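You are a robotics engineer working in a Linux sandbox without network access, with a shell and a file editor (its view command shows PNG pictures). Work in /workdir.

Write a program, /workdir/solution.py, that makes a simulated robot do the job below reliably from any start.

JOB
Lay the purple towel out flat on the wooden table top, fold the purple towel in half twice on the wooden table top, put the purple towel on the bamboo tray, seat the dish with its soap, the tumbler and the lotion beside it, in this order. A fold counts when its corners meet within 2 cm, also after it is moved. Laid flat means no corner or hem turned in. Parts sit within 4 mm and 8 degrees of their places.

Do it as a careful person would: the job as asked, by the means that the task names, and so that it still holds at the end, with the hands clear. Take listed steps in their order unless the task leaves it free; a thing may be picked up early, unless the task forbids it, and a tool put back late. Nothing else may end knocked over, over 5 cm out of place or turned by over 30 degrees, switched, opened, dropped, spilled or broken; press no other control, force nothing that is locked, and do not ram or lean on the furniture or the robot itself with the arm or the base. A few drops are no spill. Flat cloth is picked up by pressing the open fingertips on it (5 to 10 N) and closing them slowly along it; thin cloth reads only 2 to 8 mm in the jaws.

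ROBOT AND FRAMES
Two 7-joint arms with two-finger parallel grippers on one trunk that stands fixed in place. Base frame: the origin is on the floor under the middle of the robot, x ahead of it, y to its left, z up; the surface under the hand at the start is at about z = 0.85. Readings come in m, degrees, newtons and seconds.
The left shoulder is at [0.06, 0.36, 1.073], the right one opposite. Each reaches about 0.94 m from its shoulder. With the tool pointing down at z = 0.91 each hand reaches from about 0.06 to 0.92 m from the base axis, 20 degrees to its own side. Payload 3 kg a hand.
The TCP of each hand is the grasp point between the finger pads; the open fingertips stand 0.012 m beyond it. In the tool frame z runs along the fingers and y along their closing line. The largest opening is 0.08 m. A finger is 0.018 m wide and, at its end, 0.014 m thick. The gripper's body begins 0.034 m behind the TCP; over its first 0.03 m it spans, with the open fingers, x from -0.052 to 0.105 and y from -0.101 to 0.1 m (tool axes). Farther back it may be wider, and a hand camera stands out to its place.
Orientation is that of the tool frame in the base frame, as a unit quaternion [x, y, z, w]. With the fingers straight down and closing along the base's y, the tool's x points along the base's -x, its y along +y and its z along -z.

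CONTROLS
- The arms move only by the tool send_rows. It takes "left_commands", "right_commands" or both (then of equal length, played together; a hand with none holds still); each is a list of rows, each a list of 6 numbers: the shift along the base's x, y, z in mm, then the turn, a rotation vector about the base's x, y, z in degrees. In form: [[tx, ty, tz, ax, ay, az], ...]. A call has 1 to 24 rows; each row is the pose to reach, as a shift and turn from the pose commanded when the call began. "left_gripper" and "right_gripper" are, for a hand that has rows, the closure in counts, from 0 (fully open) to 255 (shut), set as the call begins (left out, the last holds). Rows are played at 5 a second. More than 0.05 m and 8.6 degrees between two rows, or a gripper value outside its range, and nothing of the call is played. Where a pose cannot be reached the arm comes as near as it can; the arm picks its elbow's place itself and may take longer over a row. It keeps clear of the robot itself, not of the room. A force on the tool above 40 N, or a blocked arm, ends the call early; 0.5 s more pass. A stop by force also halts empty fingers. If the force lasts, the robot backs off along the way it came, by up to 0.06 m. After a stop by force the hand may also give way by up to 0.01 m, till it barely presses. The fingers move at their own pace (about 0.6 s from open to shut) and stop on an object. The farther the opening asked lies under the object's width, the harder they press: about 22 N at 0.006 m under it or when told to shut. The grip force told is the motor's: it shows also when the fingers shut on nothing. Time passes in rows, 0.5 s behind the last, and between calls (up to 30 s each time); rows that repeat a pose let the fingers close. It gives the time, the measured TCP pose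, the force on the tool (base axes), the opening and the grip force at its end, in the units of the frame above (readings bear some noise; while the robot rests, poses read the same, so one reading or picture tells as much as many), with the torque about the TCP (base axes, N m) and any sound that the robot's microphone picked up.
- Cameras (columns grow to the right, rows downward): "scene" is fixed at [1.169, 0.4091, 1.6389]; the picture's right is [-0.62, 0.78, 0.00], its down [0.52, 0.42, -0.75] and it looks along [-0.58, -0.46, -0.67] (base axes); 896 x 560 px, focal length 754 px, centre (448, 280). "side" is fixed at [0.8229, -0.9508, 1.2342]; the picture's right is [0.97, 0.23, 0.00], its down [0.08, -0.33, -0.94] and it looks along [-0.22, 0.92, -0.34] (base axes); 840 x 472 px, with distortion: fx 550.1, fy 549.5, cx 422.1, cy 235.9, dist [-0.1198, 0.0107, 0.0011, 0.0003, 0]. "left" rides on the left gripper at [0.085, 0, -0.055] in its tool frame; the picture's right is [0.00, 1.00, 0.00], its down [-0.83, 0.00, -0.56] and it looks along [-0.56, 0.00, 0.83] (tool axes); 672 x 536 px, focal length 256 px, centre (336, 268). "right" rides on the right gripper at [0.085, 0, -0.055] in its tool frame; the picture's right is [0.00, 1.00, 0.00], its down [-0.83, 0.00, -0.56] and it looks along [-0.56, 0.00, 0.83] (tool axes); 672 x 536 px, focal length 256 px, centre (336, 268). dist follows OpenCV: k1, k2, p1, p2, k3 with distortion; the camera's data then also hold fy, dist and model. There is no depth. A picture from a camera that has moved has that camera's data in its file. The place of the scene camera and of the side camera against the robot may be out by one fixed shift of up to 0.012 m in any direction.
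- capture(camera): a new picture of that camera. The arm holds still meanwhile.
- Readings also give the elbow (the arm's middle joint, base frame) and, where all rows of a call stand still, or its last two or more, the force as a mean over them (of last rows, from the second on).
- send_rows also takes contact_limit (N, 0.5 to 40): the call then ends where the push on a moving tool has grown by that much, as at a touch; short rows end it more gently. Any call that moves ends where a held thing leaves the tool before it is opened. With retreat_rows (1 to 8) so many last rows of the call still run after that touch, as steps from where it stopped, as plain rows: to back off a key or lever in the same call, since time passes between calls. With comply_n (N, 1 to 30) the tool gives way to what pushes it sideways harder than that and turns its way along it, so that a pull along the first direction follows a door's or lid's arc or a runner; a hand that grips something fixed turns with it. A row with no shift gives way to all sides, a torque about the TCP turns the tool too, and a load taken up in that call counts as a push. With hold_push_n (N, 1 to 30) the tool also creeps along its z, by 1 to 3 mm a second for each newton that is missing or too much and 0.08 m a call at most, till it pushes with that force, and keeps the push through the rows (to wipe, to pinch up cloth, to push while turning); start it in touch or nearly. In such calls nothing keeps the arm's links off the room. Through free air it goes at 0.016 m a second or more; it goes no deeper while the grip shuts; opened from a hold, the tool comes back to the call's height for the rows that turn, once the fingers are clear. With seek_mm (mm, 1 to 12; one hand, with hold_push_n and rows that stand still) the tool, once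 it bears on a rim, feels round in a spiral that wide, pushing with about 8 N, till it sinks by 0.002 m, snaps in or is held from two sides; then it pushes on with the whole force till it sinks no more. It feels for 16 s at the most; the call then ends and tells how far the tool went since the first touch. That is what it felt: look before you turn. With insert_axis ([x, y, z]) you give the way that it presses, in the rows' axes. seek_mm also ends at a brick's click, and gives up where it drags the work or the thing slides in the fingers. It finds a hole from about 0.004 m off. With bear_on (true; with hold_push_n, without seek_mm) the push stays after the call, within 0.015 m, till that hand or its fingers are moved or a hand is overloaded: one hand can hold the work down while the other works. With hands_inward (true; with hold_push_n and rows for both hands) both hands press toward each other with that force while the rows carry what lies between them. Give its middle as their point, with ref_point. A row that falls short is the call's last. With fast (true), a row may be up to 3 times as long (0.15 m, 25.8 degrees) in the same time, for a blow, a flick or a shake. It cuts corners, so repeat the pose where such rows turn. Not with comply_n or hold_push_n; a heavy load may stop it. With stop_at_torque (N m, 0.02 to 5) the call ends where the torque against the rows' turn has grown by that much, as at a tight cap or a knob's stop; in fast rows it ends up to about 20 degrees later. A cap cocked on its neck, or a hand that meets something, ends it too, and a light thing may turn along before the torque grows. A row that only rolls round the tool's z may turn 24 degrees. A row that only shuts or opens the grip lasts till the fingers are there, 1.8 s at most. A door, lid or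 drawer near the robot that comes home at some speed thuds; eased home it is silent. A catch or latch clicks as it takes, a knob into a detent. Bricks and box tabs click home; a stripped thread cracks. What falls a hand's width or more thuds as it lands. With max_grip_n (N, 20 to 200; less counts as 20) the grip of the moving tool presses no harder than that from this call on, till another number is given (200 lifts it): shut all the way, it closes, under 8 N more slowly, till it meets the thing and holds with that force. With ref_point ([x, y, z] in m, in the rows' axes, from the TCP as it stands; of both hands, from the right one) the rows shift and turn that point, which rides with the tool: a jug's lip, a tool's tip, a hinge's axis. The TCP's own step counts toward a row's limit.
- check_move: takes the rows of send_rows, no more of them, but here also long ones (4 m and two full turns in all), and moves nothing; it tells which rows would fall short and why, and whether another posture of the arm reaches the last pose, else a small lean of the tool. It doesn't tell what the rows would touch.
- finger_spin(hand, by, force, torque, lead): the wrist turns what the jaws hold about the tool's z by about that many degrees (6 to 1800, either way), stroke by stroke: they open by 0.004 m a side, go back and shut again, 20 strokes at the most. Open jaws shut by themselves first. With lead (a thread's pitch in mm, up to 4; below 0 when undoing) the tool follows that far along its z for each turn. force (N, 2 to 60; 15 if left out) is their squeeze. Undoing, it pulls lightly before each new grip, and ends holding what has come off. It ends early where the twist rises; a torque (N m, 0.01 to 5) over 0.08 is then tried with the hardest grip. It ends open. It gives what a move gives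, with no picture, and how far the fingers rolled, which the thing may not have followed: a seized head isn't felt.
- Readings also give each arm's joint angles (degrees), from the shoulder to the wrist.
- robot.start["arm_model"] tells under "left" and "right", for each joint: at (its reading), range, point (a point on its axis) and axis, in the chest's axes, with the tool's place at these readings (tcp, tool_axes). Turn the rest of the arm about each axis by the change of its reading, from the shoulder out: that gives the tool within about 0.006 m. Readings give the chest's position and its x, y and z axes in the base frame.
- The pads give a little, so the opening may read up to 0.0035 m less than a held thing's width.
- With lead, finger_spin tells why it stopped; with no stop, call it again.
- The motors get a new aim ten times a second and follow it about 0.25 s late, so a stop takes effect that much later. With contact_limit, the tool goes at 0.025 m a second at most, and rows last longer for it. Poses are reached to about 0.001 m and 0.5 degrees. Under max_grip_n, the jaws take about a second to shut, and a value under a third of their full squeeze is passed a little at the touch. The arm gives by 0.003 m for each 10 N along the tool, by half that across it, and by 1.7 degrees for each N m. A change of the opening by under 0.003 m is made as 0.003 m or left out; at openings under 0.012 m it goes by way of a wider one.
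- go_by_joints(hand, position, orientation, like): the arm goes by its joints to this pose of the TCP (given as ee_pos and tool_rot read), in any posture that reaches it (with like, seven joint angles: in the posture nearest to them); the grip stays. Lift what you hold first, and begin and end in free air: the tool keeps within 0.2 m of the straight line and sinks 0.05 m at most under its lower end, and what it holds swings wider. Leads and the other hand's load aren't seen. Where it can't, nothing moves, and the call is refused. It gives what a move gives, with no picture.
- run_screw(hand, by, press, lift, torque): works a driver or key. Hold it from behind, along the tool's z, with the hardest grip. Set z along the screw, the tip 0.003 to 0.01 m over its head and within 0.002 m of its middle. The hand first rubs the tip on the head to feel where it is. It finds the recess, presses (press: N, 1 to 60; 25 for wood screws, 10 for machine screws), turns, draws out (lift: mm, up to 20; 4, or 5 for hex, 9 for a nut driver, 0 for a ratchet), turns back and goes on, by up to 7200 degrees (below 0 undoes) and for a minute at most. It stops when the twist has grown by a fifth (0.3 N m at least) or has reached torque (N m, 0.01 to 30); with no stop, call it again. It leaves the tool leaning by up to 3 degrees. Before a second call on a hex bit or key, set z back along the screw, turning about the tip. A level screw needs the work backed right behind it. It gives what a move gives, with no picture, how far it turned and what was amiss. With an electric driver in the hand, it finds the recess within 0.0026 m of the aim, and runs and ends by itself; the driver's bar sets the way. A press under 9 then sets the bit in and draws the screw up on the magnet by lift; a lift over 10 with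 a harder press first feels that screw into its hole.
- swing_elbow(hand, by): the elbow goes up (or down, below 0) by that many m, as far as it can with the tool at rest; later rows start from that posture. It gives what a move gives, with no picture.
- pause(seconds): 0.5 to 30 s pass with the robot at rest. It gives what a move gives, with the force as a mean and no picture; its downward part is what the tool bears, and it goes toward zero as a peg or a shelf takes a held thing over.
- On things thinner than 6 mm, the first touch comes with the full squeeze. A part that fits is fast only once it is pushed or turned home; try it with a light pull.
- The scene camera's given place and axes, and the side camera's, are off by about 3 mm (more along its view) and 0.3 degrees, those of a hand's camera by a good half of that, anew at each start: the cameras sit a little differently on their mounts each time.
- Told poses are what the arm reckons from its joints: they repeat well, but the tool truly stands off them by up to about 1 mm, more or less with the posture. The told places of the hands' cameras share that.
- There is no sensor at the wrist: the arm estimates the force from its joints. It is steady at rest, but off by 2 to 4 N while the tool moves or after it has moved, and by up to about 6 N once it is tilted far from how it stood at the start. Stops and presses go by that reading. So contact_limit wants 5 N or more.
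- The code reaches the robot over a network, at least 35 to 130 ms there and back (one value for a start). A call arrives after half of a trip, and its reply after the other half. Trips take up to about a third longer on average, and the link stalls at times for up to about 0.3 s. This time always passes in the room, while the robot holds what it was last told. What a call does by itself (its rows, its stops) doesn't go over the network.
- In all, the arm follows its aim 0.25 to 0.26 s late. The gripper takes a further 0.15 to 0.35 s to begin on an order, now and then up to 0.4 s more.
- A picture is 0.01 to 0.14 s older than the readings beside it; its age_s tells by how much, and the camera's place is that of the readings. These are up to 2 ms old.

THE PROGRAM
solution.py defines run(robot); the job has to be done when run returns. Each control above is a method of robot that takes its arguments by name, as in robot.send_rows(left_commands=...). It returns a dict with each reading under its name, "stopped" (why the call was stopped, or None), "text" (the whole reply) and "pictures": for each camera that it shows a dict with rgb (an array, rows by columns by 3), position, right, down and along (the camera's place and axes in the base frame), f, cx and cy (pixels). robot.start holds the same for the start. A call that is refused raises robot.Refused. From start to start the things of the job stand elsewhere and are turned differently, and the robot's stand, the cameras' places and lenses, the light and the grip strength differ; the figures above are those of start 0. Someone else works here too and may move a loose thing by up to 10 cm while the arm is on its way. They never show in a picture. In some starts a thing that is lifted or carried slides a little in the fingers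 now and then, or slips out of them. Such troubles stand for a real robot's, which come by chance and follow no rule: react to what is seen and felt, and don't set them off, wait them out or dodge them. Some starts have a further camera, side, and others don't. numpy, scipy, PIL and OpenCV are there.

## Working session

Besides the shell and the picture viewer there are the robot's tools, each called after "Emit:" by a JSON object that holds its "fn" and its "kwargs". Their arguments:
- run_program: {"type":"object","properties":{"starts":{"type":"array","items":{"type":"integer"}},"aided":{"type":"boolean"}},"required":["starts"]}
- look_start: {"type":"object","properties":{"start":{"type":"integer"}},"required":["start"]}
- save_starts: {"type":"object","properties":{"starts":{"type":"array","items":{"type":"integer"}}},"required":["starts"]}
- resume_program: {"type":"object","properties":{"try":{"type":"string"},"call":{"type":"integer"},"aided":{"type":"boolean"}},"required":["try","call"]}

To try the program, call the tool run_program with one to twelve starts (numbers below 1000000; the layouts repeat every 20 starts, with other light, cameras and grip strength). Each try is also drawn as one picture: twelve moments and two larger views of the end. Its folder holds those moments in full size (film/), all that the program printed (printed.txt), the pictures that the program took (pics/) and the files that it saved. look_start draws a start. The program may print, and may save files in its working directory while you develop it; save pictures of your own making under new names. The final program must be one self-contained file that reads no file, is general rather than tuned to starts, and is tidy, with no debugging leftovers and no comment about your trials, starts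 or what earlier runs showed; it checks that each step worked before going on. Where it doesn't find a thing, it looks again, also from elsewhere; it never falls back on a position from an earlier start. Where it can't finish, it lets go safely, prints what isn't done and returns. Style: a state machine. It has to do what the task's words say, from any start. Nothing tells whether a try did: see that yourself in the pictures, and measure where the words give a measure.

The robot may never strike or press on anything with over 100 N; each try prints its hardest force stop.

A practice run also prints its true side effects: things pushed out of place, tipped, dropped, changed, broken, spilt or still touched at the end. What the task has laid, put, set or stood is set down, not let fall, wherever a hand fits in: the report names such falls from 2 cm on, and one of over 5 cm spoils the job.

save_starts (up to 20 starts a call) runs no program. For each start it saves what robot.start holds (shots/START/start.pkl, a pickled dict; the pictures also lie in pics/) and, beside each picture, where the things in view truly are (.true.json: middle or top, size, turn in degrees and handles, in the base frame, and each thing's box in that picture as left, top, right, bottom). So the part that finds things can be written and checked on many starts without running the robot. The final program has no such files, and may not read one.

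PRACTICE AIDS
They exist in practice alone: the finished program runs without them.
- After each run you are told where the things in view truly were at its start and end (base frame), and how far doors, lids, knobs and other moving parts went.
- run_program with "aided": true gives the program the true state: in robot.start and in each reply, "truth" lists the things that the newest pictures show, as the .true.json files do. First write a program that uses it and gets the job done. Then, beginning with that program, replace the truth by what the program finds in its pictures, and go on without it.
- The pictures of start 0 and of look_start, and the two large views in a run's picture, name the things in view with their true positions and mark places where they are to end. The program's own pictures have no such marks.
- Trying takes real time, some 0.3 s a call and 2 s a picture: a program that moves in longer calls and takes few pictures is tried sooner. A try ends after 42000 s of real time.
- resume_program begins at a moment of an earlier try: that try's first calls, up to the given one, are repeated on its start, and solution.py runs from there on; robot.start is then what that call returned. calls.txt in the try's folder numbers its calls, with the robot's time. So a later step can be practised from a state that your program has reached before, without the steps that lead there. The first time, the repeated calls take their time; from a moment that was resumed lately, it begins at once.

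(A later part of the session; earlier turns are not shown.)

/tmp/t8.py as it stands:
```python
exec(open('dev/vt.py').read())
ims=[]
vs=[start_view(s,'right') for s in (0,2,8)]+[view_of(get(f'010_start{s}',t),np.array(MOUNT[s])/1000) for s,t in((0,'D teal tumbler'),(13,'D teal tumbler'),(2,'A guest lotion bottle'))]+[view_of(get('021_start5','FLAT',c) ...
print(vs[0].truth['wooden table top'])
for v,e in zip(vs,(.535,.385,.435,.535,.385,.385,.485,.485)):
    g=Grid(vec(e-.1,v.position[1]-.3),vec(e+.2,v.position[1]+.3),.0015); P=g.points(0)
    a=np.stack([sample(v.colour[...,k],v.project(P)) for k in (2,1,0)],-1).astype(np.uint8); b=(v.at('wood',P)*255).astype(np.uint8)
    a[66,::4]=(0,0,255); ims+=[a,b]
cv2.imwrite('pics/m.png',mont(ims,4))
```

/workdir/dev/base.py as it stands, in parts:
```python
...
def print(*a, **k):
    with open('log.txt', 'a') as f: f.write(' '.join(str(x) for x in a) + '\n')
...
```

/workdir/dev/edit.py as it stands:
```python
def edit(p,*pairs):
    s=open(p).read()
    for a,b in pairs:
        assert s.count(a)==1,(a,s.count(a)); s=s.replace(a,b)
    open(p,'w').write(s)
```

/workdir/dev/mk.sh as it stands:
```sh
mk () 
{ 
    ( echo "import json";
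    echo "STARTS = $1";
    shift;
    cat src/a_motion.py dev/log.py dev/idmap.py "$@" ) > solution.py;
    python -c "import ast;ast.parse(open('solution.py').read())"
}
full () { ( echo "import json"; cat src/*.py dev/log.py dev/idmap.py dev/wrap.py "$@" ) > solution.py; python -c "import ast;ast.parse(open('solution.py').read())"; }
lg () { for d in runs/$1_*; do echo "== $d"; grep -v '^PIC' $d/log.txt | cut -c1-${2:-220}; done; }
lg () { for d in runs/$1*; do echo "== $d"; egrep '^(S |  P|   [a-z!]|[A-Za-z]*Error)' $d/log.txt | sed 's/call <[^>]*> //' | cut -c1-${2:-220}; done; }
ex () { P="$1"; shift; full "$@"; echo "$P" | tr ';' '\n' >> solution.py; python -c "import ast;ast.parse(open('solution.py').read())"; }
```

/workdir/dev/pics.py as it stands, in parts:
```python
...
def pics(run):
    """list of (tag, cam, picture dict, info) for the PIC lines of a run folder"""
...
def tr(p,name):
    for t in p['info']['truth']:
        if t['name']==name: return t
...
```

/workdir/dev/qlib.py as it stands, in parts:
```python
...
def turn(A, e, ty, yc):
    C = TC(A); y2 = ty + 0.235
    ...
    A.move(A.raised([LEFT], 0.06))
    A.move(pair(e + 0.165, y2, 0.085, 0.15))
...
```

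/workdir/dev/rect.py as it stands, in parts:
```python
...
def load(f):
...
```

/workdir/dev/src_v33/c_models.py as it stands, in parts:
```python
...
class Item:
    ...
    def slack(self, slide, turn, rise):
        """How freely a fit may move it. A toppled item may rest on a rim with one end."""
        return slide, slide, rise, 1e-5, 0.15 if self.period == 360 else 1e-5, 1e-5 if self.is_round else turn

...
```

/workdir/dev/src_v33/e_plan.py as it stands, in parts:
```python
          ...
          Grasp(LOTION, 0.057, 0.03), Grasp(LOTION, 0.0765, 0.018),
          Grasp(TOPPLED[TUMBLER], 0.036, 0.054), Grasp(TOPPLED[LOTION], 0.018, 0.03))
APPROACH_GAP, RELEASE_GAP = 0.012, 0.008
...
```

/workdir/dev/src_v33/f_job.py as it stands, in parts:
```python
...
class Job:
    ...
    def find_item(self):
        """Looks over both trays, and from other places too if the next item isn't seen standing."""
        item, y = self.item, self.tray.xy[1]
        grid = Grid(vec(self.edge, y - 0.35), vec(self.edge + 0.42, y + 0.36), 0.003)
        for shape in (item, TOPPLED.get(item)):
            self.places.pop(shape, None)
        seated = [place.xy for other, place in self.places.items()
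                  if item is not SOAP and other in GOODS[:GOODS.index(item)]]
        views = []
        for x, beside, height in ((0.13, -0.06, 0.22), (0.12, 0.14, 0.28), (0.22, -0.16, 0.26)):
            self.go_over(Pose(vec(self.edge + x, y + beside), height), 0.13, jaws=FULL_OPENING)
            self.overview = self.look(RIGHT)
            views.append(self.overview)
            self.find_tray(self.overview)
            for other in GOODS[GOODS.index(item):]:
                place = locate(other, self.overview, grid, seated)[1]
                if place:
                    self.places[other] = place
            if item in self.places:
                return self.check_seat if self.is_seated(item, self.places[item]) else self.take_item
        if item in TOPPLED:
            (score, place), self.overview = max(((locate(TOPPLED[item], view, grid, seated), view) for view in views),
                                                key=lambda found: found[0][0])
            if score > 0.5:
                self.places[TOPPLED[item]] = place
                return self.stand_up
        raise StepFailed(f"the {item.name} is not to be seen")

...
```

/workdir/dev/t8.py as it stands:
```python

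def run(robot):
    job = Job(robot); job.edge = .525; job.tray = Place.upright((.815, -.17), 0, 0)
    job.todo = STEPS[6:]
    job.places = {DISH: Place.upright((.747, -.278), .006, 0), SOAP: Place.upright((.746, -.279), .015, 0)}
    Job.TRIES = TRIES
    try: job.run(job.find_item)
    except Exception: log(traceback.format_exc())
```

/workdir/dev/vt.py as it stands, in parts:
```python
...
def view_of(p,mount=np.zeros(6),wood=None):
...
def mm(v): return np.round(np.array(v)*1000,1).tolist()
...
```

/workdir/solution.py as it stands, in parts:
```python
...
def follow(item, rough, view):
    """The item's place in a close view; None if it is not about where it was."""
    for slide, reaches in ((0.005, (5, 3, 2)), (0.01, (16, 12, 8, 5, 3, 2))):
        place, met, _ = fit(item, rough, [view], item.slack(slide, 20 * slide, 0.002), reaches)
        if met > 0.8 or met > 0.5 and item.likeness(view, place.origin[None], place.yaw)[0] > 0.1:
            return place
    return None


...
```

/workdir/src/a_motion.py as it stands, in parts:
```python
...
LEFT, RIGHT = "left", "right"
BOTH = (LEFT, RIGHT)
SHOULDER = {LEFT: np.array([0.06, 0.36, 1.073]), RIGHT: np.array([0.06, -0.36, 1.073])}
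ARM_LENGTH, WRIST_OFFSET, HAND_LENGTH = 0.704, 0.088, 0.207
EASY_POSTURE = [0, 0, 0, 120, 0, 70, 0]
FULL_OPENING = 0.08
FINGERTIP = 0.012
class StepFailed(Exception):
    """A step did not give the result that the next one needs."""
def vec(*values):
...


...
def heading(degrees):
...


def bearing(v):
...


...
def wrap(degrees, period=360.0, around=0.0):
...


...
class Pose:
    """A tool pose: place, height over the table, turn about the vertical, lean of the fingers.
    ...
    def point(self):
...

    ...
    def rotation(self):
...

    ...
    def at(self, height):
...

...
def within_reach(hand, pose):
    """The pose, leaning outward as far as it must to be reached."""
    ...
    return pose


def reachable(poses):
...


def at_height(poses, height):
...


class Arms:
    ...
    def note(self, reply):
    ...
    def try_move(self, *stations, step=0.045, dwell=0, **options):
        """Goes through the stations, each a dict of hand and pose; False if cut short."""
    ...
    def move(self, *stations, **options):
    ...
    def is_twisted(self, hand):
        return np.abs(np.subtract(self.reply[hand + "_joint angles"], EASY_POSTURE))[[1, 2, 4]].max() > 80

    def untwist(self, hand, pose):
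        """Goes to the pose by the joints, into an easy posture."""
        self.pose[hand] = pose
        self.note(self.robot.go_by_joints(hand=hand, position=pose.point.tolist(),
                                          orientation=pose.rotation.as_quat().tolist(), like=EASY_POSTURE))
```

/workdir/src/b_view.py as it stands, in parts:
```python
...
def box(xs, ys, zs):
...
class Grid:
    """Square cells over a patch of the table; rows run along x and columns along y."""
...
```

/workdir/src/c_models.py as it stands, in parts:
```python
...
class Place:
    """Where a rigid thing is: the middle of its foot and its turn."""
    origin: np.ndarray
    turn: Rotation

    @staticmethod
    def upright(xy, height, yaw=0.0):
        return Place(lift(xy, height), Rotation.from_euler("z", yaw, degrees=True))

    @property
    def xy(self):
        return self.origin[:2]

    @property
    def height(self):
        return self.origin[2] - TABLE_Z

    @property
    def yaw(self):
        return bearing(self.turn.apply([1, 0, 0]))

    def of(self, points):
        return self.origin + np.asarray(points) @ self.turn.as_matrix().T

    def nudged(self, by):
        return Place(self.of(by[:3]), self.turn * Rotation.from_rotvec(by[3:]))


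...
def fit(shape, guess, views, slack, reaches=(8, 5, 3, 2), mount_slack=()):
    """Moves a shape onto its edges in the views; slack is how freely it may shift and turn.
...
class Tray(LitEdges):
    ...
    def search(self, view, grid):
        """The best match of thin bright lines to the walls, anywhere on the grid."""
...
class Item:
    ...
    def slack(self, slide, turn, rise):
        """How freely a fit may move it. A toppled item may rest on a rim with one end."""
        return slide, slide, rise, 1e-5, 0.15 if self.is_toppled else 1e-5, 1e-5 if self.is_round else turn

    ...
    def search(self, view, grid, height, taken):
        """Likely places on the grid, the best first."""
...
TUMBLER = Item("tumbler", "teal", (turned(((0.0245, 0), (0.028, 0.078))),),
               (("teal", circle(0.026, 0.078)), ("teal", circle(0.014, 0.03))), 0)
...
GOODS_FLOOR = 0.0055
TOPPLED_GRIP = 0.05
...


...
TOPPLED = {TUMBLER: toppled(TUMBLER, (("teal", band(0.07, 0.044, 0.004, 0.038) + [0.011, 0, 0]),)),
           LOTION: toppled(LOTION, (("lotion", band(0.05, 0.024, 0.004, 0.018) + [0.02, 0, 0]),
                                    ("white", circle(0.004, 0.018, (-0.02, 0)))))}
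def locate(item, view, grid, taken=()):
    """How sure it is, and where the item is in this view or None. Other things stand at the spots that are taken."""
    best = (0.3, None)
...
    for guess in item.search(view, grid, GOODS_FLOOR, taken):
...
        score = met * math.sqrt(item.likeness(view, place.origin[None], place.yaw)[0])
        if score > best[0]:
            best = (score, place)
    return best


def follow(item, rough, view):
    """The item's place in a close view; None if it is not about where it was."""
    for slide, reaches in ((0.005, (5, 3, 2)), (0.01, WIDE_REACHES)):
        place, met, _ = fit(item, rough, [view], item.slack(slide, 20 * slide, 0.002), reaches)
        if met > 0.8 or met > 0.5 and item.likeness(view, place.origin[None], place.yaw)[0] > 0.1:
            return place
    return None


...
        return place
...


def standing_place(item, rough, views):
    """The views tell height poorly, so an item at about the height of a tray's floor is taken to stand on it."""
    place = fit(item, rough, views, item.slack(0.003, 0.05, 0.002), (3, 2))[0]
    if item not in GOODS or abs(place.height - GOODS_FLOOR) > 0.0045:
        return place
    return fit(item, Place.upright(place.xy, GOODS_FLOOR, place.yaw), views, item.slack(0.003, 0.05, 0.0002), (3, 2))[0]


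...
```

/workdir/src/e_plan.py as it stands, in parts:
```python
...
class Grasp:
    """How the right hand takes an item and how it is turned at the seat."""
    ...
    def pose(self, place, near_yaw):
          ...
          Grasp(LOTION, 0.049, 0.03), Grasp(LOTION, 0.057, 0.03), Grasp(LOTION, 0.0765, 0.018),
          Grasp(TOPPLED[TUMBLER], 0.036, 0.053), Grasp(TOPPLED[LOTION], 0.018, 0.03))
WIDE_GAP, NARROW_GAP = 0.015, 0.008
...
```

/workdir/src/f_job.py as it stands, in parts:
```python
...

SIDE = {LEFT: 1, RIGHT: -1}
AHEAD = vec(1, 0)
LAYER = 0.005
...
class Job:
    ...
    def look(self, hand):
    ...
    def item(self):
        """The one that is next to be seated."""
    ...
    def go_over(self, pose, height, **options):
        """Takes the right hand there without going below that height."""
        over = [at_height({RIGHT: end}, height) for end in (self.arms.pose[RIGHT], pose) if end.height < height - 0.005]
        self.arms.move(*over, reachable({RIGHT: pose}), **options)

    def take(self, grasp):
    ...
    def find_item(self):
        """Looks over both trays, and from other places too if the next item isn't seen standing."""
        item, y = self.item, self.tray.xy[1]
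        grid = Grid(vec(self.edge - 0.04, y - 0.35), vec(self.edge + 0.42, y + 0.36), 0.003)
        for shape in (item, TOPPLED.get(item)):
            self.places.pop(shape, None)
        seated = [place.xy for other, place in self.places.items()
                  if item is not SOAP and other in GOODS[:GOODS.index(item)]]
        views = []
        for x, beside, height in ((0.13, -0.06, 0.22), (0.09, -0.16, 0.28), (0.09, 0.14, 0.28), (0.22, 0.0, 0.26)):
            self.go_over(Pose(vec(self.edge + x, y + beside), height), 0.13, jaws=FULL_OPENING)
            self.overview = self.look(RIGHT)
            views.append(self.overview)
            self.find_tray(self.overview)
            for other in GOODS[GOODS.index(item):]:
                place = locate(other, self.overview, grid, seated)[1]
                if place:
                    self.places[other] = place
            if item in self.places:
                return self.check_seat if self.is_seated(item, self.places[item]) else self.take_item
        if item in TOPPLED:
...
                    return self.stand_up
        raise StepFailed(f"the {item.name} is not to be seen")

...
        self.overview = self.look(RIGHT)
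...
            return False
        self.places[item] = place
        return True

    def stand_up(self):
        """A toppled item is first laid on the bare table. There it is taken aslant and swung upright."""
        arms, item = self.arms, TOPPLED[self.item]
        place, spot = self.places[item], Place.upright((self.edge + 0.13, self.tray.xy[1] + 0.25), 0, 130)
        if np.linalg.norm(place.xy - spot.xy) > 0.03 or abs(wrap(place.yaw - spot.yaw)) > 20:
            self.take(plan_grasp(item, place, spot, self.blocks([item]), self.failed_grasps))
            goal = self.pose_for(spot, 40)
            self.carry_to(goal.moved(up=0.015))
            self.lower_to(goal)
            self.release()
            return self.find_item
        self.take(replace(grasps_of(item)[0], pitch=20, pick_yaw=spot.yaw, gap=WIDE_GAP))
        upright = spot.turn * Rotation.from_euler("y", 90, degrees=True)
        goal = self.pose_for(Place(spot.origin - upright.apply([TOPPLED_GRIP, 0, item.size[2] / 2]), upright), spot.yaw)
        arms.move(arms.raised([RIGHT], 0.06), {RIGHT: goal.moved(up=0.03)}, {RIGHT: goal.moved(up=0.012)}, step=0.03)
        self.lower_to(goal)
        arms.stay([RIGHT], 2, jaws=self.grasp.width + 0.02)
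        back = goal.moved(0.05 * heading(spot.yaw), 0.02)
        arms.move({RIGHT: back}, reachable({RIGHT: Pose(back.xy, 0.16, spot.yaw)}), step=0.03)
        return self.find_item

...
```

View /workdir/runs/044_start212/film.png

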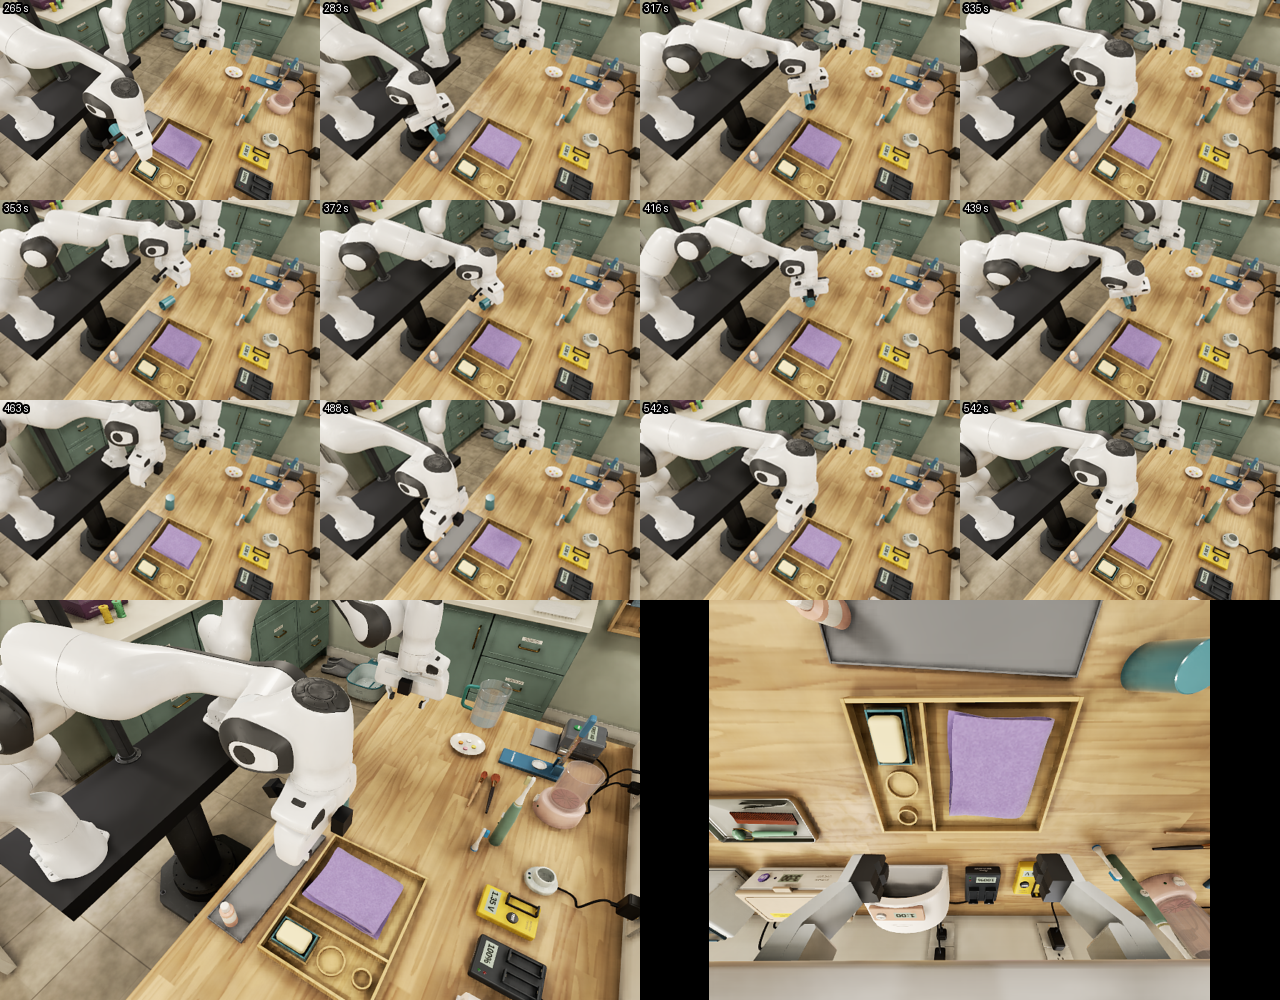

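```bash
cd /workdir && python - <<'EOF'
import sys; sys.path.insert(0,'dev')
from edit import edit
edit('src/c_models.py',
('''    @property
    def size(self):
        return np.ptp(np.vstack(self.parts), axis=0)
''','''    @property
    def is_toppled(self):
        return self.period == 360

    @property
    def size(self):
        return np.ptp(np.vstack(self.parts), axis=0)
'''),
("0.15 if self.period == 360 else 1e-5","0.15 if self.is_toppled else 1e-5"),
('''TOPPLED_GRIP = 0.05
''','''TOPPLED_GRIP = 0.05
WIDE_REACHES = (16, 12, 8, 5, 3, 2)
'''),
('''    best = (0.3, None)
    for guess in item.search(view, grid, GOODS_FLOOR, taken):
        place, met, _ = fit(item, guess, [view], item.slack(0.01, 0.2, 0.002))
''','''    best = (0.3, None)
    reaches = WIDE_REACHES if item.is_toppled else WIDE_REACHES[2:]
    for guess in item.search(view, grid, GOODS_FLOOR, taken):
        place, met, _ = fit(item, guess, [view], item.slack(0.01, 0.2, 0.002), reaches)
'''),
("(0.01, (16, 12, 8, 5, 3, 2))","(0.01, WIDE_REACHES)"),
('''def standing_place(item, rough, views):''','''def with_ends_told(place, view):
    """The toppled tumbler's place, from a view off one end. Its outline is alike both ways, but its mouth is dark."""
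    length, radius = TUMBLER.size[2], TUMBLER.size[0] / 2
    middle = vec(TOPPLED_GRIP - length / 2, 0, radius)
    near = np.sign(place.turn.inv().apply(view.position - place.of(middle))[0])
    end, top = (np.median(view.at("light", place.of(middle + points))) for points in
                (box([near * length / 2], (-0.008, 0, 0.008), (-0.008, 0, 0.008)),
                 box((-0.015, 0, 0.015), (-0.016, -0.008, 0.008, 0.016), [0.025])))
    if (end < top - 0.55) == (near < 0):
        return place
    return follow(TOPPLED[TUMBLER], place.nudged(vec(2 * middle[0], 0, 0, 0, 0, math.pi)), view)


def standing_place(item, rough, views):'''))
edit('src/e_plan.py',("Grasp(TOPPLED[TUMBLER], 0.036, 0.054)","Grasp(TOPPLED[TUMBLER], 0.036, 0.053)"))
edit('src/f_job.py',
('''            (score, place), self.overview = max(((locate(TOPPLED[item], view, grid, seated), view) for view in views),
                                                key=lambda found: found[0][0])
            if score > 0.5:
                self.places[TOPPLED[item]] = place
                return self.stand_up
''','''            sightings = [locate(TOPPLED[item], view, grid, seated) for view in views]
            for _, rough in sorted(sightings, key=lambda sighting: -sighting[0]):
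                if rough and self.see_toppled(TOPPLED[item], rough, seated):
                    return self.stand_up
'''),
('''    def stand_up(self):''','''    def see_toppled(self, item, rough, taken):
        """Looks closely from off one end; True if the item lies there."""
        yaw = wrap(rough.yaw, 180, 45)
        self.go_over(Pose(rough.xy - 0.03 * heading(yaw), 0.13, yaw), 0.13)
        self.overview = self.look(RIGHT)
        score, place = locate(item, self.overview, Grid(rough.xy - 0.05, rough.xy + 0.05, 0.002), taken)
        if place and item is TOPPLED[TUMBLER]:
            place = with_ends_told(place, self.overview)
        if score < 0.4 or not place:
            return False
        self.places[item] = place
        return True

    def stand_up(self):'''))
EOF
cat > dev/t_top.py <<'EOF'
import sys; sys.path.insert(0,'/workdir/dev')
from vt import *
it=TOPPLED[TUMBLER]
def say(p,t): 
    if not p: return None
    c=p.of([TOPPLED_GRIP-.039,0,.028]); return 'yaw err %4.0f pitch %3.0f centre err %s'%(wrap(p.yaw-t['yaw']-90),math.degrees(math.asin(p.turn.apply([1,0,0])[2])),mm(c-t['centre']))
P=pics('044_start212'); v0=view_of(P[0]); edge=.525; y=-.17
grid=Grid(vec(edge-.04,y-.35),vec(edge+.42,y+.36),.003)
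for p in P[:30]:
    v=view_of(p,wood=v0.wood); t=tr(p,'teal tumbler'); c=np.array(t['centre'][:2])
    if p['tag']=='stand_up':
        s,q=locate(it,v,Grid(c-.05,c+.05,.002)); print('close %.2f'%s,say(q,t),'->',q and say(with_ends_told(q,v),t))
        if q:
            mid=vec(TOPPLED_GRIP-.039,0,.028); near=np.sign(q.turn.inv().apply(v.position-q.of(mid))[0])
            print('     end %.2f top %.2f'%tuple(np.median(v.at('light',q.of(mid+x))) for x in(box([near*.039],(-.008,0,.008),(-.008,0,.008)),box((-.015,0,.015),(-.016,-.008,.008,.016),[.025]))))
    else:
        s,q=locate(it,v,grid,[vec(.747,-.278)])
        if q: print('   over %.2f'%s,say(q,t))
EOF
python dev/t_top.py
```

```text
   over 0.31 yaw err -172 pitch  12 centre err [-1.8, 0.4, 6.7]
   over 0.70 yaw err    3 pitch   9 centre err [-0.6, -1.1, 2.1]
   over 0.70 yaw err   -0 pitch   8 centre err [-1.0, 3.7, 4.4]
   over 0.31 yaw err  -63 pitch   2 centre err [366.4, -330.7, 6.0]
close 0.74 yaw err    2 pitch  11 centre err [-0.1, -0.2, 0.3] -> yaw err    2 pitch  11 centre err [-0.1, -0.2, 0.3]
     end -0.30 top -0.09
   over 0.33 yaw err  -70 pitch -29 centre err [11.8, -16.9, -1.2]
   over 0.36 yaw err  119 pitch  30 centre err [8.4, -27.4, 8.9]
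   over 0.48 yaw err -177 pitch   7 centre err [-2.2, -6.6, 8.6]
   over 0.45 yaw err  -11 pitch -17 centre err [-1.7, -3.4, 2.0]
close 0.44 yaw err  177 pitch  11 centre err [1.5, 0.2, 1.3] -> yaw err    1 pitch  -7 centre err [0.2, 1.5, 0.4]
     end -1.37 top -0.33
   over 0.38 yaw err  118 pitch  33 centre err [7.1, -29.0, 8.0]
   over 0.48 yaw err  -68 pitch -28 centre err [12.3, -16.7, -0.4]
   over 0.54 yaw err -172 pitch   0 centre err [-4.0, -3.3, 7.3]
   over 0.46 yaw err  -13 pitch -19 centre err [-1.4, -3.1, 1.6]
close 0.45 yaw err  177 pitch  12 centre err [0.8, 0.3, 1.0] -> yaw err    0 pitch  -6 centre err [-0.5, 1.7, -0.5]
     end -1.29 top -0.23
   over 0.61 yaw err -174 pitch  15 centre err [-11.0, -21.6, 10.0]
   over 0.53 yaw err   -6 pitch -18 centre err [-2.4, 2.0, 1.4]
   over 0.51 yaw err  180 pitch  16 centre err [0.4, -10.6, 7.7]
close 0.52 yaw err    0 pitch  -5 centre err [-1.1, 0.4, 0.8] -> yaw err    0 pitch  -5 centre err [-1.1, 0.4, 0.8]
     end -1.34 top -0.18
   over 0.47 yaw err  118 pitch  27 centre err [5.1, -30.6, 9.2]
   over 0.52 yaw err -171 pitch  -0 centre err [-4.6, -3.1, 7.3]
   over 0.48 yaw err   -6 pitch -12 centre err [-3.2, -3.3, 3.4]
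close 0.44 yaw err  179 pitch  11 centre err [-0.1, 1.1, 0.0] -> yaw err    3 pitch  -8 centre err [-1.9, 2.0, -3.1]
     end -1.27 top -0.24
   over 0.39 yaw err -176 pitch  -3 centre err [-6.2, -8.7, 6.4]
   over 0.36 yaw err   -5 pitch   0 centre err [-1.7, -4.7, 7.7]
close 0.40 yaw err    1 pitch  -2 centre err [-0.6, 0.3, -0.3] -> yaw err    1 pitch  -2 centre err [-0.6, 0.3, -0.3]
     end -0.62 top -0.29
```

```bash
cd /workdir && sed -i 's/(end < top - 0.55)/(end < top - 0.65)/' src/c_models.py && sed -i 's/if score < 0.4 or not place:/if score < 0.35 or not place:/' src/f_job.py && source dev/mk.sh && ex "TRIES=6" dev/t8.py
```

```text
(no output)
```

Emit:
{"fn": "resume_program", "kwargs": {"try": "042_start212", "call": 195, "aided": true}}

```text
start 212: the program ran to its end; ended at 513 s after 149 calls; force stops 0; side effects: none; picture: runs/045_start212/film.png
truly, at the start (base frame, m): purple towel middle [0.683, 0.444, 0.862], its own corners [[0.679, 0.301, 0.853], [0.686, 0.298, 0.871], [0.738, 0.576, 0.878], [0.665, 0.593, 0.853]], 31% lying open; wooden table top top [0.935, -0.1, 0.85], turned -90.0 degrees; bamboo tray top [0.815, -0.116, 0.856], turned -90.0 degrees; ribbed soap dish middle [0.617, -0.063, 0.864], turned -3.0 degrees; guest soap middle [0.611, -0.167, 0.867], turned -58.0 degrees; teal tumbler middle [0.607, -0.249, 0.894], turned -93.0 degrees; guest lotion bottle middle [0.603, -0.315, 0.894], turned -93.0 degrees; guest goods tray middle [0.611, -0.175, 0.854], turned -93.0 degrees; bamboo guest tray middle [0.815, -0.17, 0.863], turned -90.0 degrees
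truly, at the end (base frame, m): purple towel middle [0.805, -0.117, 0.868], its own corners [[0.707, -0.187, 0.87], [0.711, -0.179, 0.877], [0.721, -0.179, 0.859], [0.718, -0.184, 0.864]], 27% lying open; wooden table top top [0.935, -0.1, 0.85], turned -90.0 degrees; bamboo tray top [0.815, -0.116, 0.856], turned -90.0 degrees; ribbed soap dish middle [0.747, -0.278, 0.865], turned -90.0 degrees; guest soap middle [0.746, -0.279, 0.877], turned -90.0 degrees; teal tumbler middle [0.532, -0.21, 0.878], turned -115.0 degrees; guest lotion bottle middle [0.603, -0.315, 0.894], turned -93.0 degrees; guest goods tray middle [0.611, -0.175, 0.854], turned -93.0 degrees; orange tablet middle [0.859, 0.535, 0.857], turned 90.0 degrees; pink tablet middle [0.88, 0.514, 0.857], turned 90.0 degrees; tablet dish middle [0.88, 0.535, 0.857], turned 90.0 degrees; white tablet middle [0.88, 0.556, 0.857], turned 90.0 degrees; yellow tablet middle [0.901, 0.535, 0.857], turned 90.0 degrees; foundation brush middle [0.96, 0.357, 0.857], turned 87.0 degrees; powder brush middle [1.0, 0.357, 0.86], turned 94.0 degrees; bamboo guest tray middle [0.815, -0.17, 0.863], turned -90.0 degrees
```

```bash
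cd /workdir; d=$(ls -d runs/*_start212 | tail -1); echo $d; grep -v '^PIC' $d/log.txt | sed 's/ J \[.*//; s/dish.*tumbler \[/tumbler [/' | cut -c1-170
```

```text
runs/045_start212
S find_item ok t266-284 tumbler [-283.0, -40.0, 28.0] y-115 | lotion [-212.0, -145.0, 44.0] y-93
   grasp toppled tumbler h 0.036 p 0 156>130 gap 0.015
   !! t298  ['right hand out of reach, approached as far as the arm can: row 16 (row 16: joint 7 at its end (1 is at the shoulder); short by 0.0 m and 6.0 degrees)']
   take 68.5 F 0.1
S stand_up FAIL t284-298 tumbler [-283.0, -40.0, 28.0] y-115 | lotion [-212.0, -145.0, 44.0] y-93
  P stand_up: a pose was out of reach
S find_item ok t305-323 tumbler [-283.0, -40.0, 28.0] y-115 | lotion [-212.0, -145.0, 44.0] y-93
   grasp toppled tumbler h 0.036 p 0 156>130 gap 0.015
   !! t336  ['right hand out of reach, approached as far as the arm can: row 16 (row 16: joint 7 at its end (1 is at the shoulder); short by 0.0 m and 6.0 degrees)']
   take 68.5 F 0.1
S stand_up FAIL t323-336 tumbler [-283.0, -40.0, 28.0] y-115 | lotion [-212.0, -145.0, 44.0] y-93
  P stand_up: a pose was out of reach
S find_item ok t344-360 tumbler [-283.0, -40.0, 28.0] y-115 | lotion [-212.0, -145.0, 44.0] y-93
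   grasp toppled tumbler h 0.036 p 0 156>130 gap 0.015
   !! t374  ['right hand out of reach, approached as far as the arm can: row 16 (row 16: joint 7 at its end (1 is at the shoulder); short by 0.0 m and 6.0 degrees)']
   take 68.5 F 0.0
S stand_up FAIL t360-374 tumbler [-283.0, -40.0, 28.0] y-115 | lotion [-212.0, -145.0, 44.0] y-93
  P stand_up: a pose was out of reach
S find_item ok t382-398 tumbler [-283.0, -40.0, 28.0] y-115 | lotion [-212.0, -145.0, 44.0] y-93
   grasp toppled tumbler h 0.036 p 0 157>130 gap 0.015
   !! t411  ['right hand out of reach, approached as far as the arm can: row 16 (row 16: joint 7 at its end (1 is at the shoulder); short by 0.0 m and 6.0 degrees)']
   take 68.5 F 0.1
S stand_up FAIL t398-411 tumbler [-283.0, -40.0, 28.0] y-115 | lotion [-212.0, -145.0, 44.0] y-93
  P stand_up: a pose was out of reach
S find_item ok t419-436 tumbler [-283.0, -40.0, 28.0] y-115 | lotion [-212.0, -145.0, 44.0] y-93
   grasp toppled tumbler h 0.036 p 0 156>130 gap 0.015
   !! t449  ['right hand out of reach, approached as far as the arm can: row 16 (row 16: joint 7 at its end (1 is at the shoulder); short by 0.0 m and 6.0 degrees)']
   take 68.5 F 0.0
S stand_up FAIL t436-449 tumbler [-283.0, -40.0, 28.0] y-115 | lotion [-212.0, -145.0, 44.0] y-93
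  P stand_up: a pose was out of reach
S find_item ok t457-473 tumbler [-283.0, -40.0, 28.0] y-115 | lotion [-212.0, -145.0, 44.0] y-93
   grasp toppled tumbler h 0.036 p 0 156>130 gap 0.015
   !! t486  ['right hand out of reach, approached as far as the arm can: row 16 (row 16: joint 7 at its end (1 is at the shoulder); short by 0.0 m and 6.0 degrees)']
   take 68.5 F 0.0
S stand_up FAIL t473-486 tumbler [-283.0, -40.0, 28.0] y-115 | lotion [-212.0, -145.0, 44.0] y-93
  P stand_up: a pose was out of reach
S find_item ok t495-510 tumbler [-283.0, -40.0, 28.0] y-115 | lotion [-212.0, -145.0, 44.0] y-93
  P Not done: seat the tumbler, seat the lotion
```

```bash
cd /workdir && grep '^S' runs/045_start212/log.txt | sed 's/dish.* J / J /' | head -5; grep '^S' runs/044_start212/log.txt | sed 's/dish.* J / J /' | head -12; grep -h '^S \(take_item\|put_item\)' runs/041_start17[2-4]/log.txt | sed 's/dish.* J \[[^]]*\]/ J /' | tail -12; python -c "
import pickle;s=pickle.load(open('shots/0/start.pkl','rb'));print([j['range'] for j in s['arm_model']['right']['joints']] if 'joints' in s['arm_model']['right'] else s['arm_model']['right'])"; grep '^PIC' runs/045_start212/log.txt | cut -c1-120 | head -7
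```

```text
S find_item ok t266-284  J [-65, 40, 75, 101, -41, 72, -70] [29, -6, -8, 140, -1, 46, 48]
S stand_up FAIL t284-298  J [-65, 40, 74, 101, -41, 72, -70] [-64, 88, 98, 132, -83, 95, -209]
S find_item ok t305-323  J [-65, 41, 75, 101, -42, 72, -69] [20, -6, 2, 141, 0, 45, 46]
S stand_up FAIL t323-336  J [-65, 41, 75, 101, -42, 72, -70] [-65, 87, 98, 132, -83, 94, -208]
S find_item ok t344-360  J [-65, 40, 75, 101, -41, 72, -70] [22, -6, -1, 140, 0, 46, 46]
S find_item ok t266-278  J [-65, 40, 75, 101, -41, 72, -70] [22, 31, -10, 70, 5, 80, 13]
S stand_up ok t278-301  J [-65, 40, 74, 101, -41, 72, -70] [56, 43, -25, 73, 7, 66, 85]
S find_item ok t301-313  J [-65, 40, 74, 101, -41, 72, -70] [30, 32, -20, 70, 11, 80, 10]
S stand_up FAIL t313-318  J [-65, 40, 74, 101, -41, 72, -70] [34, 40, 5, 78, -4, 62, -94]
S find_item ok t321-336  J [-65, 40, 74, 101, -40, 71, -70] [26, 31, -15, 70, 8, 80, 12]
S stand_up FAIL t336-350  J [-65, 40, 74, 101, -40, 71, -70] [40, 45, -3, 77, 0, 58, -35]
S find_item ok t353-366  J [-65, 39, 73, 101, -40, 71, -70] [26, 31, -15, 70, 8, 80, 12]
S stand_up ok t366-383  J [-65, 39, 73, 101, -40, 71, -70] [26, 41, 14, 73, -6, 67, -91]
S find_item ok t383-398  J [-65, 39, 73, 101, -40, 71, -70] [20, 30, -6, 70, 3, 80, 14]
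S stand_up ok t398-420  J [-65, 39, 73, 101, -40, 71, -70] [55, 42, -22, 75, 2, 64, 89]
S find_item ok t420-431  J [-65, 39, 73, 101, -40, 71, -71] [27, 31, -17, 70, 9, 80, 11]
S stand_up ok t431-452  J [-65, 39, 73, 101, -40, 71, -71] [38, 39, 5, 71, -3, 71, -87]
S take_item ok t243-252  J  [114, 33, -106, 154, 46, 46, -91]
S put_item ok t252-261  J  [54, 36, -64, 106, 37, 62, -84]
S take_item ok t267-280  J  [117, 1, -129, 144, 8, 56, -167]
S put_item ok t280-292  J  [148, -57, -127, 61, -29, 95, -138]
S take_item ok t179-189  J  [60, 16, -42, 135, 19, 34, 91]
S put_item ok t189-199  J  [24, 25, -34, 104, 17, 56, -17]
S take_item ok t216-226  J  [36, 23, -27, 118, -4, 68, -27]
S put_item ok t226-236  J  [14, 48, -31, 65, 16, 103, -16]
S take_item ok t242-250  J  [34, 6, -38, 138, 6, 37, -68]
S put_item ok t250-260  J  [18, 42, -32, 78, 23, 67, -77]
S take_item ok t266-278  J  [35, 12, -46, 136, 14, 36, -171]
S put_item ok t278-289  J  [10, 58, -30, 49, 26, 75, -164]
{'at': [-6.45, -11.99, 0.07, 118.39, 0.01, 73.67, -6.47], 'range': [[-164.0, 164.0], [-99.0, 99.0], [-164.0, 164.0], [6.0, 174.0], [-164.0, 164.0], [-33.0, 179.0], [-209.0, 119.0]], 'point': [[0.06, -0.36, 0.0], [0.06, -0.36, 0.0], [-0.0053, -0.3526, 0.3091], [0.0749, -0.3616, 0.3262], [0.4642, -0.4051, 0.297], [0.4642, -0.4051, 0.297], [0.5515, -0.4149, 0.1899]], 'axis': [[0.0, 0.0, 1.0], [0.1124, 0.9937, 0.0], [-0.2065, 0.0234, 0.9782], [0.1111, 0.9938, -0.0003], [0.9534, -0.1067, -0.2824], [0.1112, 0.9938, -0.0001], [-0.0012, 0.0001, -1.0]], 'slides': [False, False, False, False, False, False, False], 'tcp': [0.5514, -0.4149, 0.0899], 'tool_axes': [[-1.0, -0.0016, 0.0012], [-0.0016, 1.0, 0.0001], [-0.0012, 0.0001, -1.0]]}
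PIC 1 find_item right open 0.0796 {"tcp": [0.6551, -0.2302, 1.0701], "q": [0.0, 1.0, -0.002, 0.001], "mount": [0.0, 0.0,
PIC 2 find_item right open 0.0796 {"tcp": [0.6162, -0.328, 1.1292], "q": [0.0, 1.0, 0.002, 0.0], "mount": [0.0, 0.0, 0.0
PIC 3 find_item right open 0.0796 {"tcp": [0.6148, -0.0304, 1.1301], "q": [0.001, 1.0, -0.001, -0.001], "mount": [0.0, 0
PIC 4 find_item right open 0.0796 {"tcp": [0.7445, -0.1708, 1.1107], "q": [-0.001, 1.0, 0.001, 0.002], "mount": [0.0, 0.
PIC 5 find_item right open 0.0796 {"tcp": [0.4975, -0.1904, 0.9799], "q": [0.219, 0.976, -0.001, 0.001], "mount": [0.0, 
PIC 6 stand_up right open 0.0735 {"tcp": [0.5268, -0.2073, 0.9335], "q": [0.979, -0.206, 0.001, 0.002], "mount": [0.0, 0
PIC 7 find_item right open 0.0796 {"tcp": [0.655, -0.2295, 1.07], "q": [-0.001, 1.0, -0.002, 0.0], "mount": [0.0, 0.0, 0
```

```bash
cd /workdir && python - <<'EOF'
import sys; sys.path.insert(0,'dev')
from edit import edit
edit('src/a_motion.py',
("EASY_POSTURE = [0, 0, 0, 120, 0, 70, 0]\n",""),
('''BOTH = (LEFT, RIGHT)
''','''BOTH = (LEFT, RIGHT)
SIDE = {LEFT: 1, RIGHT: -1}
'''),
('''        return np.abs(np.subtract(self.reply[hand + "_joint angles"], EASY_POSTURE))[[1, 2, 4]].max() > 80

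    def untwist(self, hand, pose):
        """Goes to the pose by the joints, into an easy posture."""
        self.pose[hand] = pose
        self.note(self.robot.go_by_joints(hand=hand, position=pose.point.tolist(),
                                          orientation=pose.rotation.as_quat().tolist(), like=EASY_POSTURE))''',
'''        return np.abs(self.reply[hand + "_joint angles"])[[1, 2, 4]].max() > 80

    def untwist(self, hand, pose):
        """Goes to the pose by the joints, into a posture with the elbow up."""
        swing = bearing(pose.xy - SHOULDER[hand][:2])
        like = [-SIDE[hand] * swing, 10, 0, 120, 0, 70, SIDE[hand] * (pose.yaw - swing)]
        reply = self.robot.go_by_joints(hand=hand, position=pose.point.tolist(),
                                        orientation=pose.rotation.as_quat().tolist(), like=like)
        self.pose[hand] = pose
        self.note(reply)'''))
edit('src/f_job.py',
("SIDE = {LEFT: 1, RIGHT: -1}\n",""),
('''        """Takes the right hand there without going below that height."""
        over = [at_height({RIGHT: end}, height) for end in (self.arms.pose[RIGHT], pose) if end.height < height - 0.005]
        self.arms.move(*over, reachable({RIGHT: pose}), **options)
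''','''        """Takes the right hand there without going below that height; by the joints if one comes to its end."""
        arms, goal = self.arms, reachable({RIGHT: pose})
        over = [at_height({RIGHT: end}, height) for end in (arms.pose[RIGHT], pose) if end.height < height - 0.005]
        if arms.try_move(*over, goal, **options):
            return
        if arms.reply["stopped"]:
            raise StepFailed(arms.reply["stopped"])
        arms.try_move(at_height({RIGHT: arms.pose[RIGHT]}, 0.22))
        arms.untwist(RIGHT, within_reach(RIGHT, pose.at(0.22)))
        arms.move(goal, **options)
'''))
EOF
source dev/mk.sh && ex "TRIES=3" dev/t8.py
```

```text
(no output)
```

Emit:
{"fn": "resume_program", "kwargs": {"try": "042_start212", "call": 195, "aided": true}}

```text
start 212: the program ran to its end; ended at 397 s after 83 calls; force stops 0; side effects: none; picture: runs/046_start212/film.png
truly, at the start (base frame, m): purple towel middle [0.683, 0.444, 0.862], its own corners [[0.679, 0.301, 0.853], [0.686, 0.298, 0.871], [0.738, 0.576, 0.878], [0.665, 0.593, 0.853]], 31% lying open; wooden table top top [0.935, -0.1, 0.85], turned -90.0 degrees; bamboo tray top [0.815, -0.116, 0.856], turned -90.0 degrees; ribbed soap dish middle [0.617, -0.063, 0.864], turned -3.0 degrees; guest soap middle [0.611, -0.167, 0.867], turned -58.0 degrees; teal tumbler middle [0.607, -0.249, 0.894], turned -93.0 degrees; guest lotion bottle middle [0.603, -0.315, 0.894], turned -93.0 degrees; guest goods tray middle [0.611, -0.175, 0.854], turned -93.0 degrees; bamboo guest tray middle [0.815, -0.17, 0.863], turned -90.0 degrees
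truly, at the end (base frame, m): purple towel middle [0.805, -0.117, 0.868], its own corners [[0.707, -0.187, 0.87], [0.711, -0.179, 0.877], [0.721, -0.179, 0.859], [0.718, -0.184, 0.864]], 27% lying open; wooden table top top [0.935, -0.1, 0.85], turned -90.0 degrees; bamboo tray top [0.815, -0.116, 0.856], turned -90.0 degrees; ribbed soap dish middle [0.747, -0.278, 0.865], turned -90.0 degrees; guest soap middle [0.746, -0.279, 0.877], turned -90.0 degrees; teal tumbler middle [0.532, -0.21, 0.878], turned -115.0 degrees; guest lotion bottle middle [0.603, -0.315, 0.894], turned -93.0 degrees; guest goods tray middle [0.611, -0.175, 0.854], turned -93.0 degrees; orange tablet middle [0.859, 0.535, 0.857], turned 90.0 degrees; pink tablet middle [0.88, 0.514, 0.857], turned 90.0 degrees; tablet dish middle [0.88, 0.535, 0.857], turned 90.0 degrees; white tablet middle [0.88, 0.556, 0.857], turned 90.0 degrees; yellow tablet middle [0.901, 0.535, 0.857], turned 90.0 degrees; foundation brush middle [0.96, 0.357, 0.857], turned 87.0 degrees; powder brush middle [1.0, 0.357, 0.86], turned 94.0 degrees; bamboo guest tray middle [0.815, -0.17, 0.863], turned -90.0 degrees
```

```bash
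cd /workdir; d=$(ls -d runs/*_start212 | tail -1); echo $d; grep -v '^PIC' $d/log.txt | sed 's/ J \[[^]]*\]/ J/; s/dish.*tumbler \[/tumbler [/' | cut -c1-190
```

```text
runs/046_start212
S find_item ok t266-284 tumbler [-283.0, -40.0, 28.0] y-115 | lotion [-212.0, -145.0, 44.0] y-93 J [29, -6, -8, 140, -1, 46, 47]
   grasp toppled tumbler h 0.036 p 0 157>130 gap 0.015
   !! t297  ['right hand out of reach, approached as far as the arm can: row 16 (row 16: joint 7 at its end (1 is at the shoulder); short by 0.0 m and 6.0 degrees)']
   take 68.5 F 0.1
S stand_up FAIL t284-297 tumbler [-283.0, -40.0, 28.0] y-115 | lotion [-212.0, -145.0, 44.0] y-93 J [-65, 88, 98, 131, -83, 95, -209]
  P stand_up: a pose was out of reach
S find_item ok t305-322 tumbler [-283.0, -40.0, 28.0] y-115 | lotion [-212.0, -145.0, 44.0] y-93 J [17, -6, 5, 140, 1, 46, 46]
   grasp toppled tumbler h 0.036 p 0 156>130 gap 0.015
   !! t335  ['right hand out of reach, approached as far as the arm can: row 16 (row 16: joint 7 at its end (1 is at the shoulder); short by 0.0 m and 6.0 degrees)']
   take 68.5 F 0.1
S stand_up FAIL t322-335 tumbler [-283.0, -40.0, 28.0] y-115 | lotion [-212.0, -145.0, 44.0] y-93 J [-64, 87, 98, 131, -83, 94, -209]
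  P stand_up: a pose was out of reach
S find_item ok t342-356 tumbler [-283.0, -40.0, 28.0] y-115 | lotion [-212.0, -145.0, 44.0] y-93 J [16, -6, 5, 141, 1, 45, 46]
   grasp toppled tumbler h 0.036 p 0 156>130 gap 0.015
   !! t369  ['right hand out of reach, approached as far as the arm can: row 16 (row 16: joint 7 at its end (1 is at the shoulder); short by 0.0 m and 6.0 degrees)']
   take 68.5 F 0.0
S stand_up FAIL t356-369 tumbler [-283.0, -40.0, 28.0] y-115 | lotion [-212.0, -145.0, 44.0] y-93 J [-64, 88, 98, 131, -83, 95, -209]
  P stand_up: a pose was out of reach
S find_item ok t378-394 tumbler [-283.0, -40.0, 28.0] y-115 | lotion [-212.0, -145.0, 44.0] y-93 J [16, -6, 4, 141, 1, 45, 45]
  P Not done: seat the tumbler, seat the lotion
```

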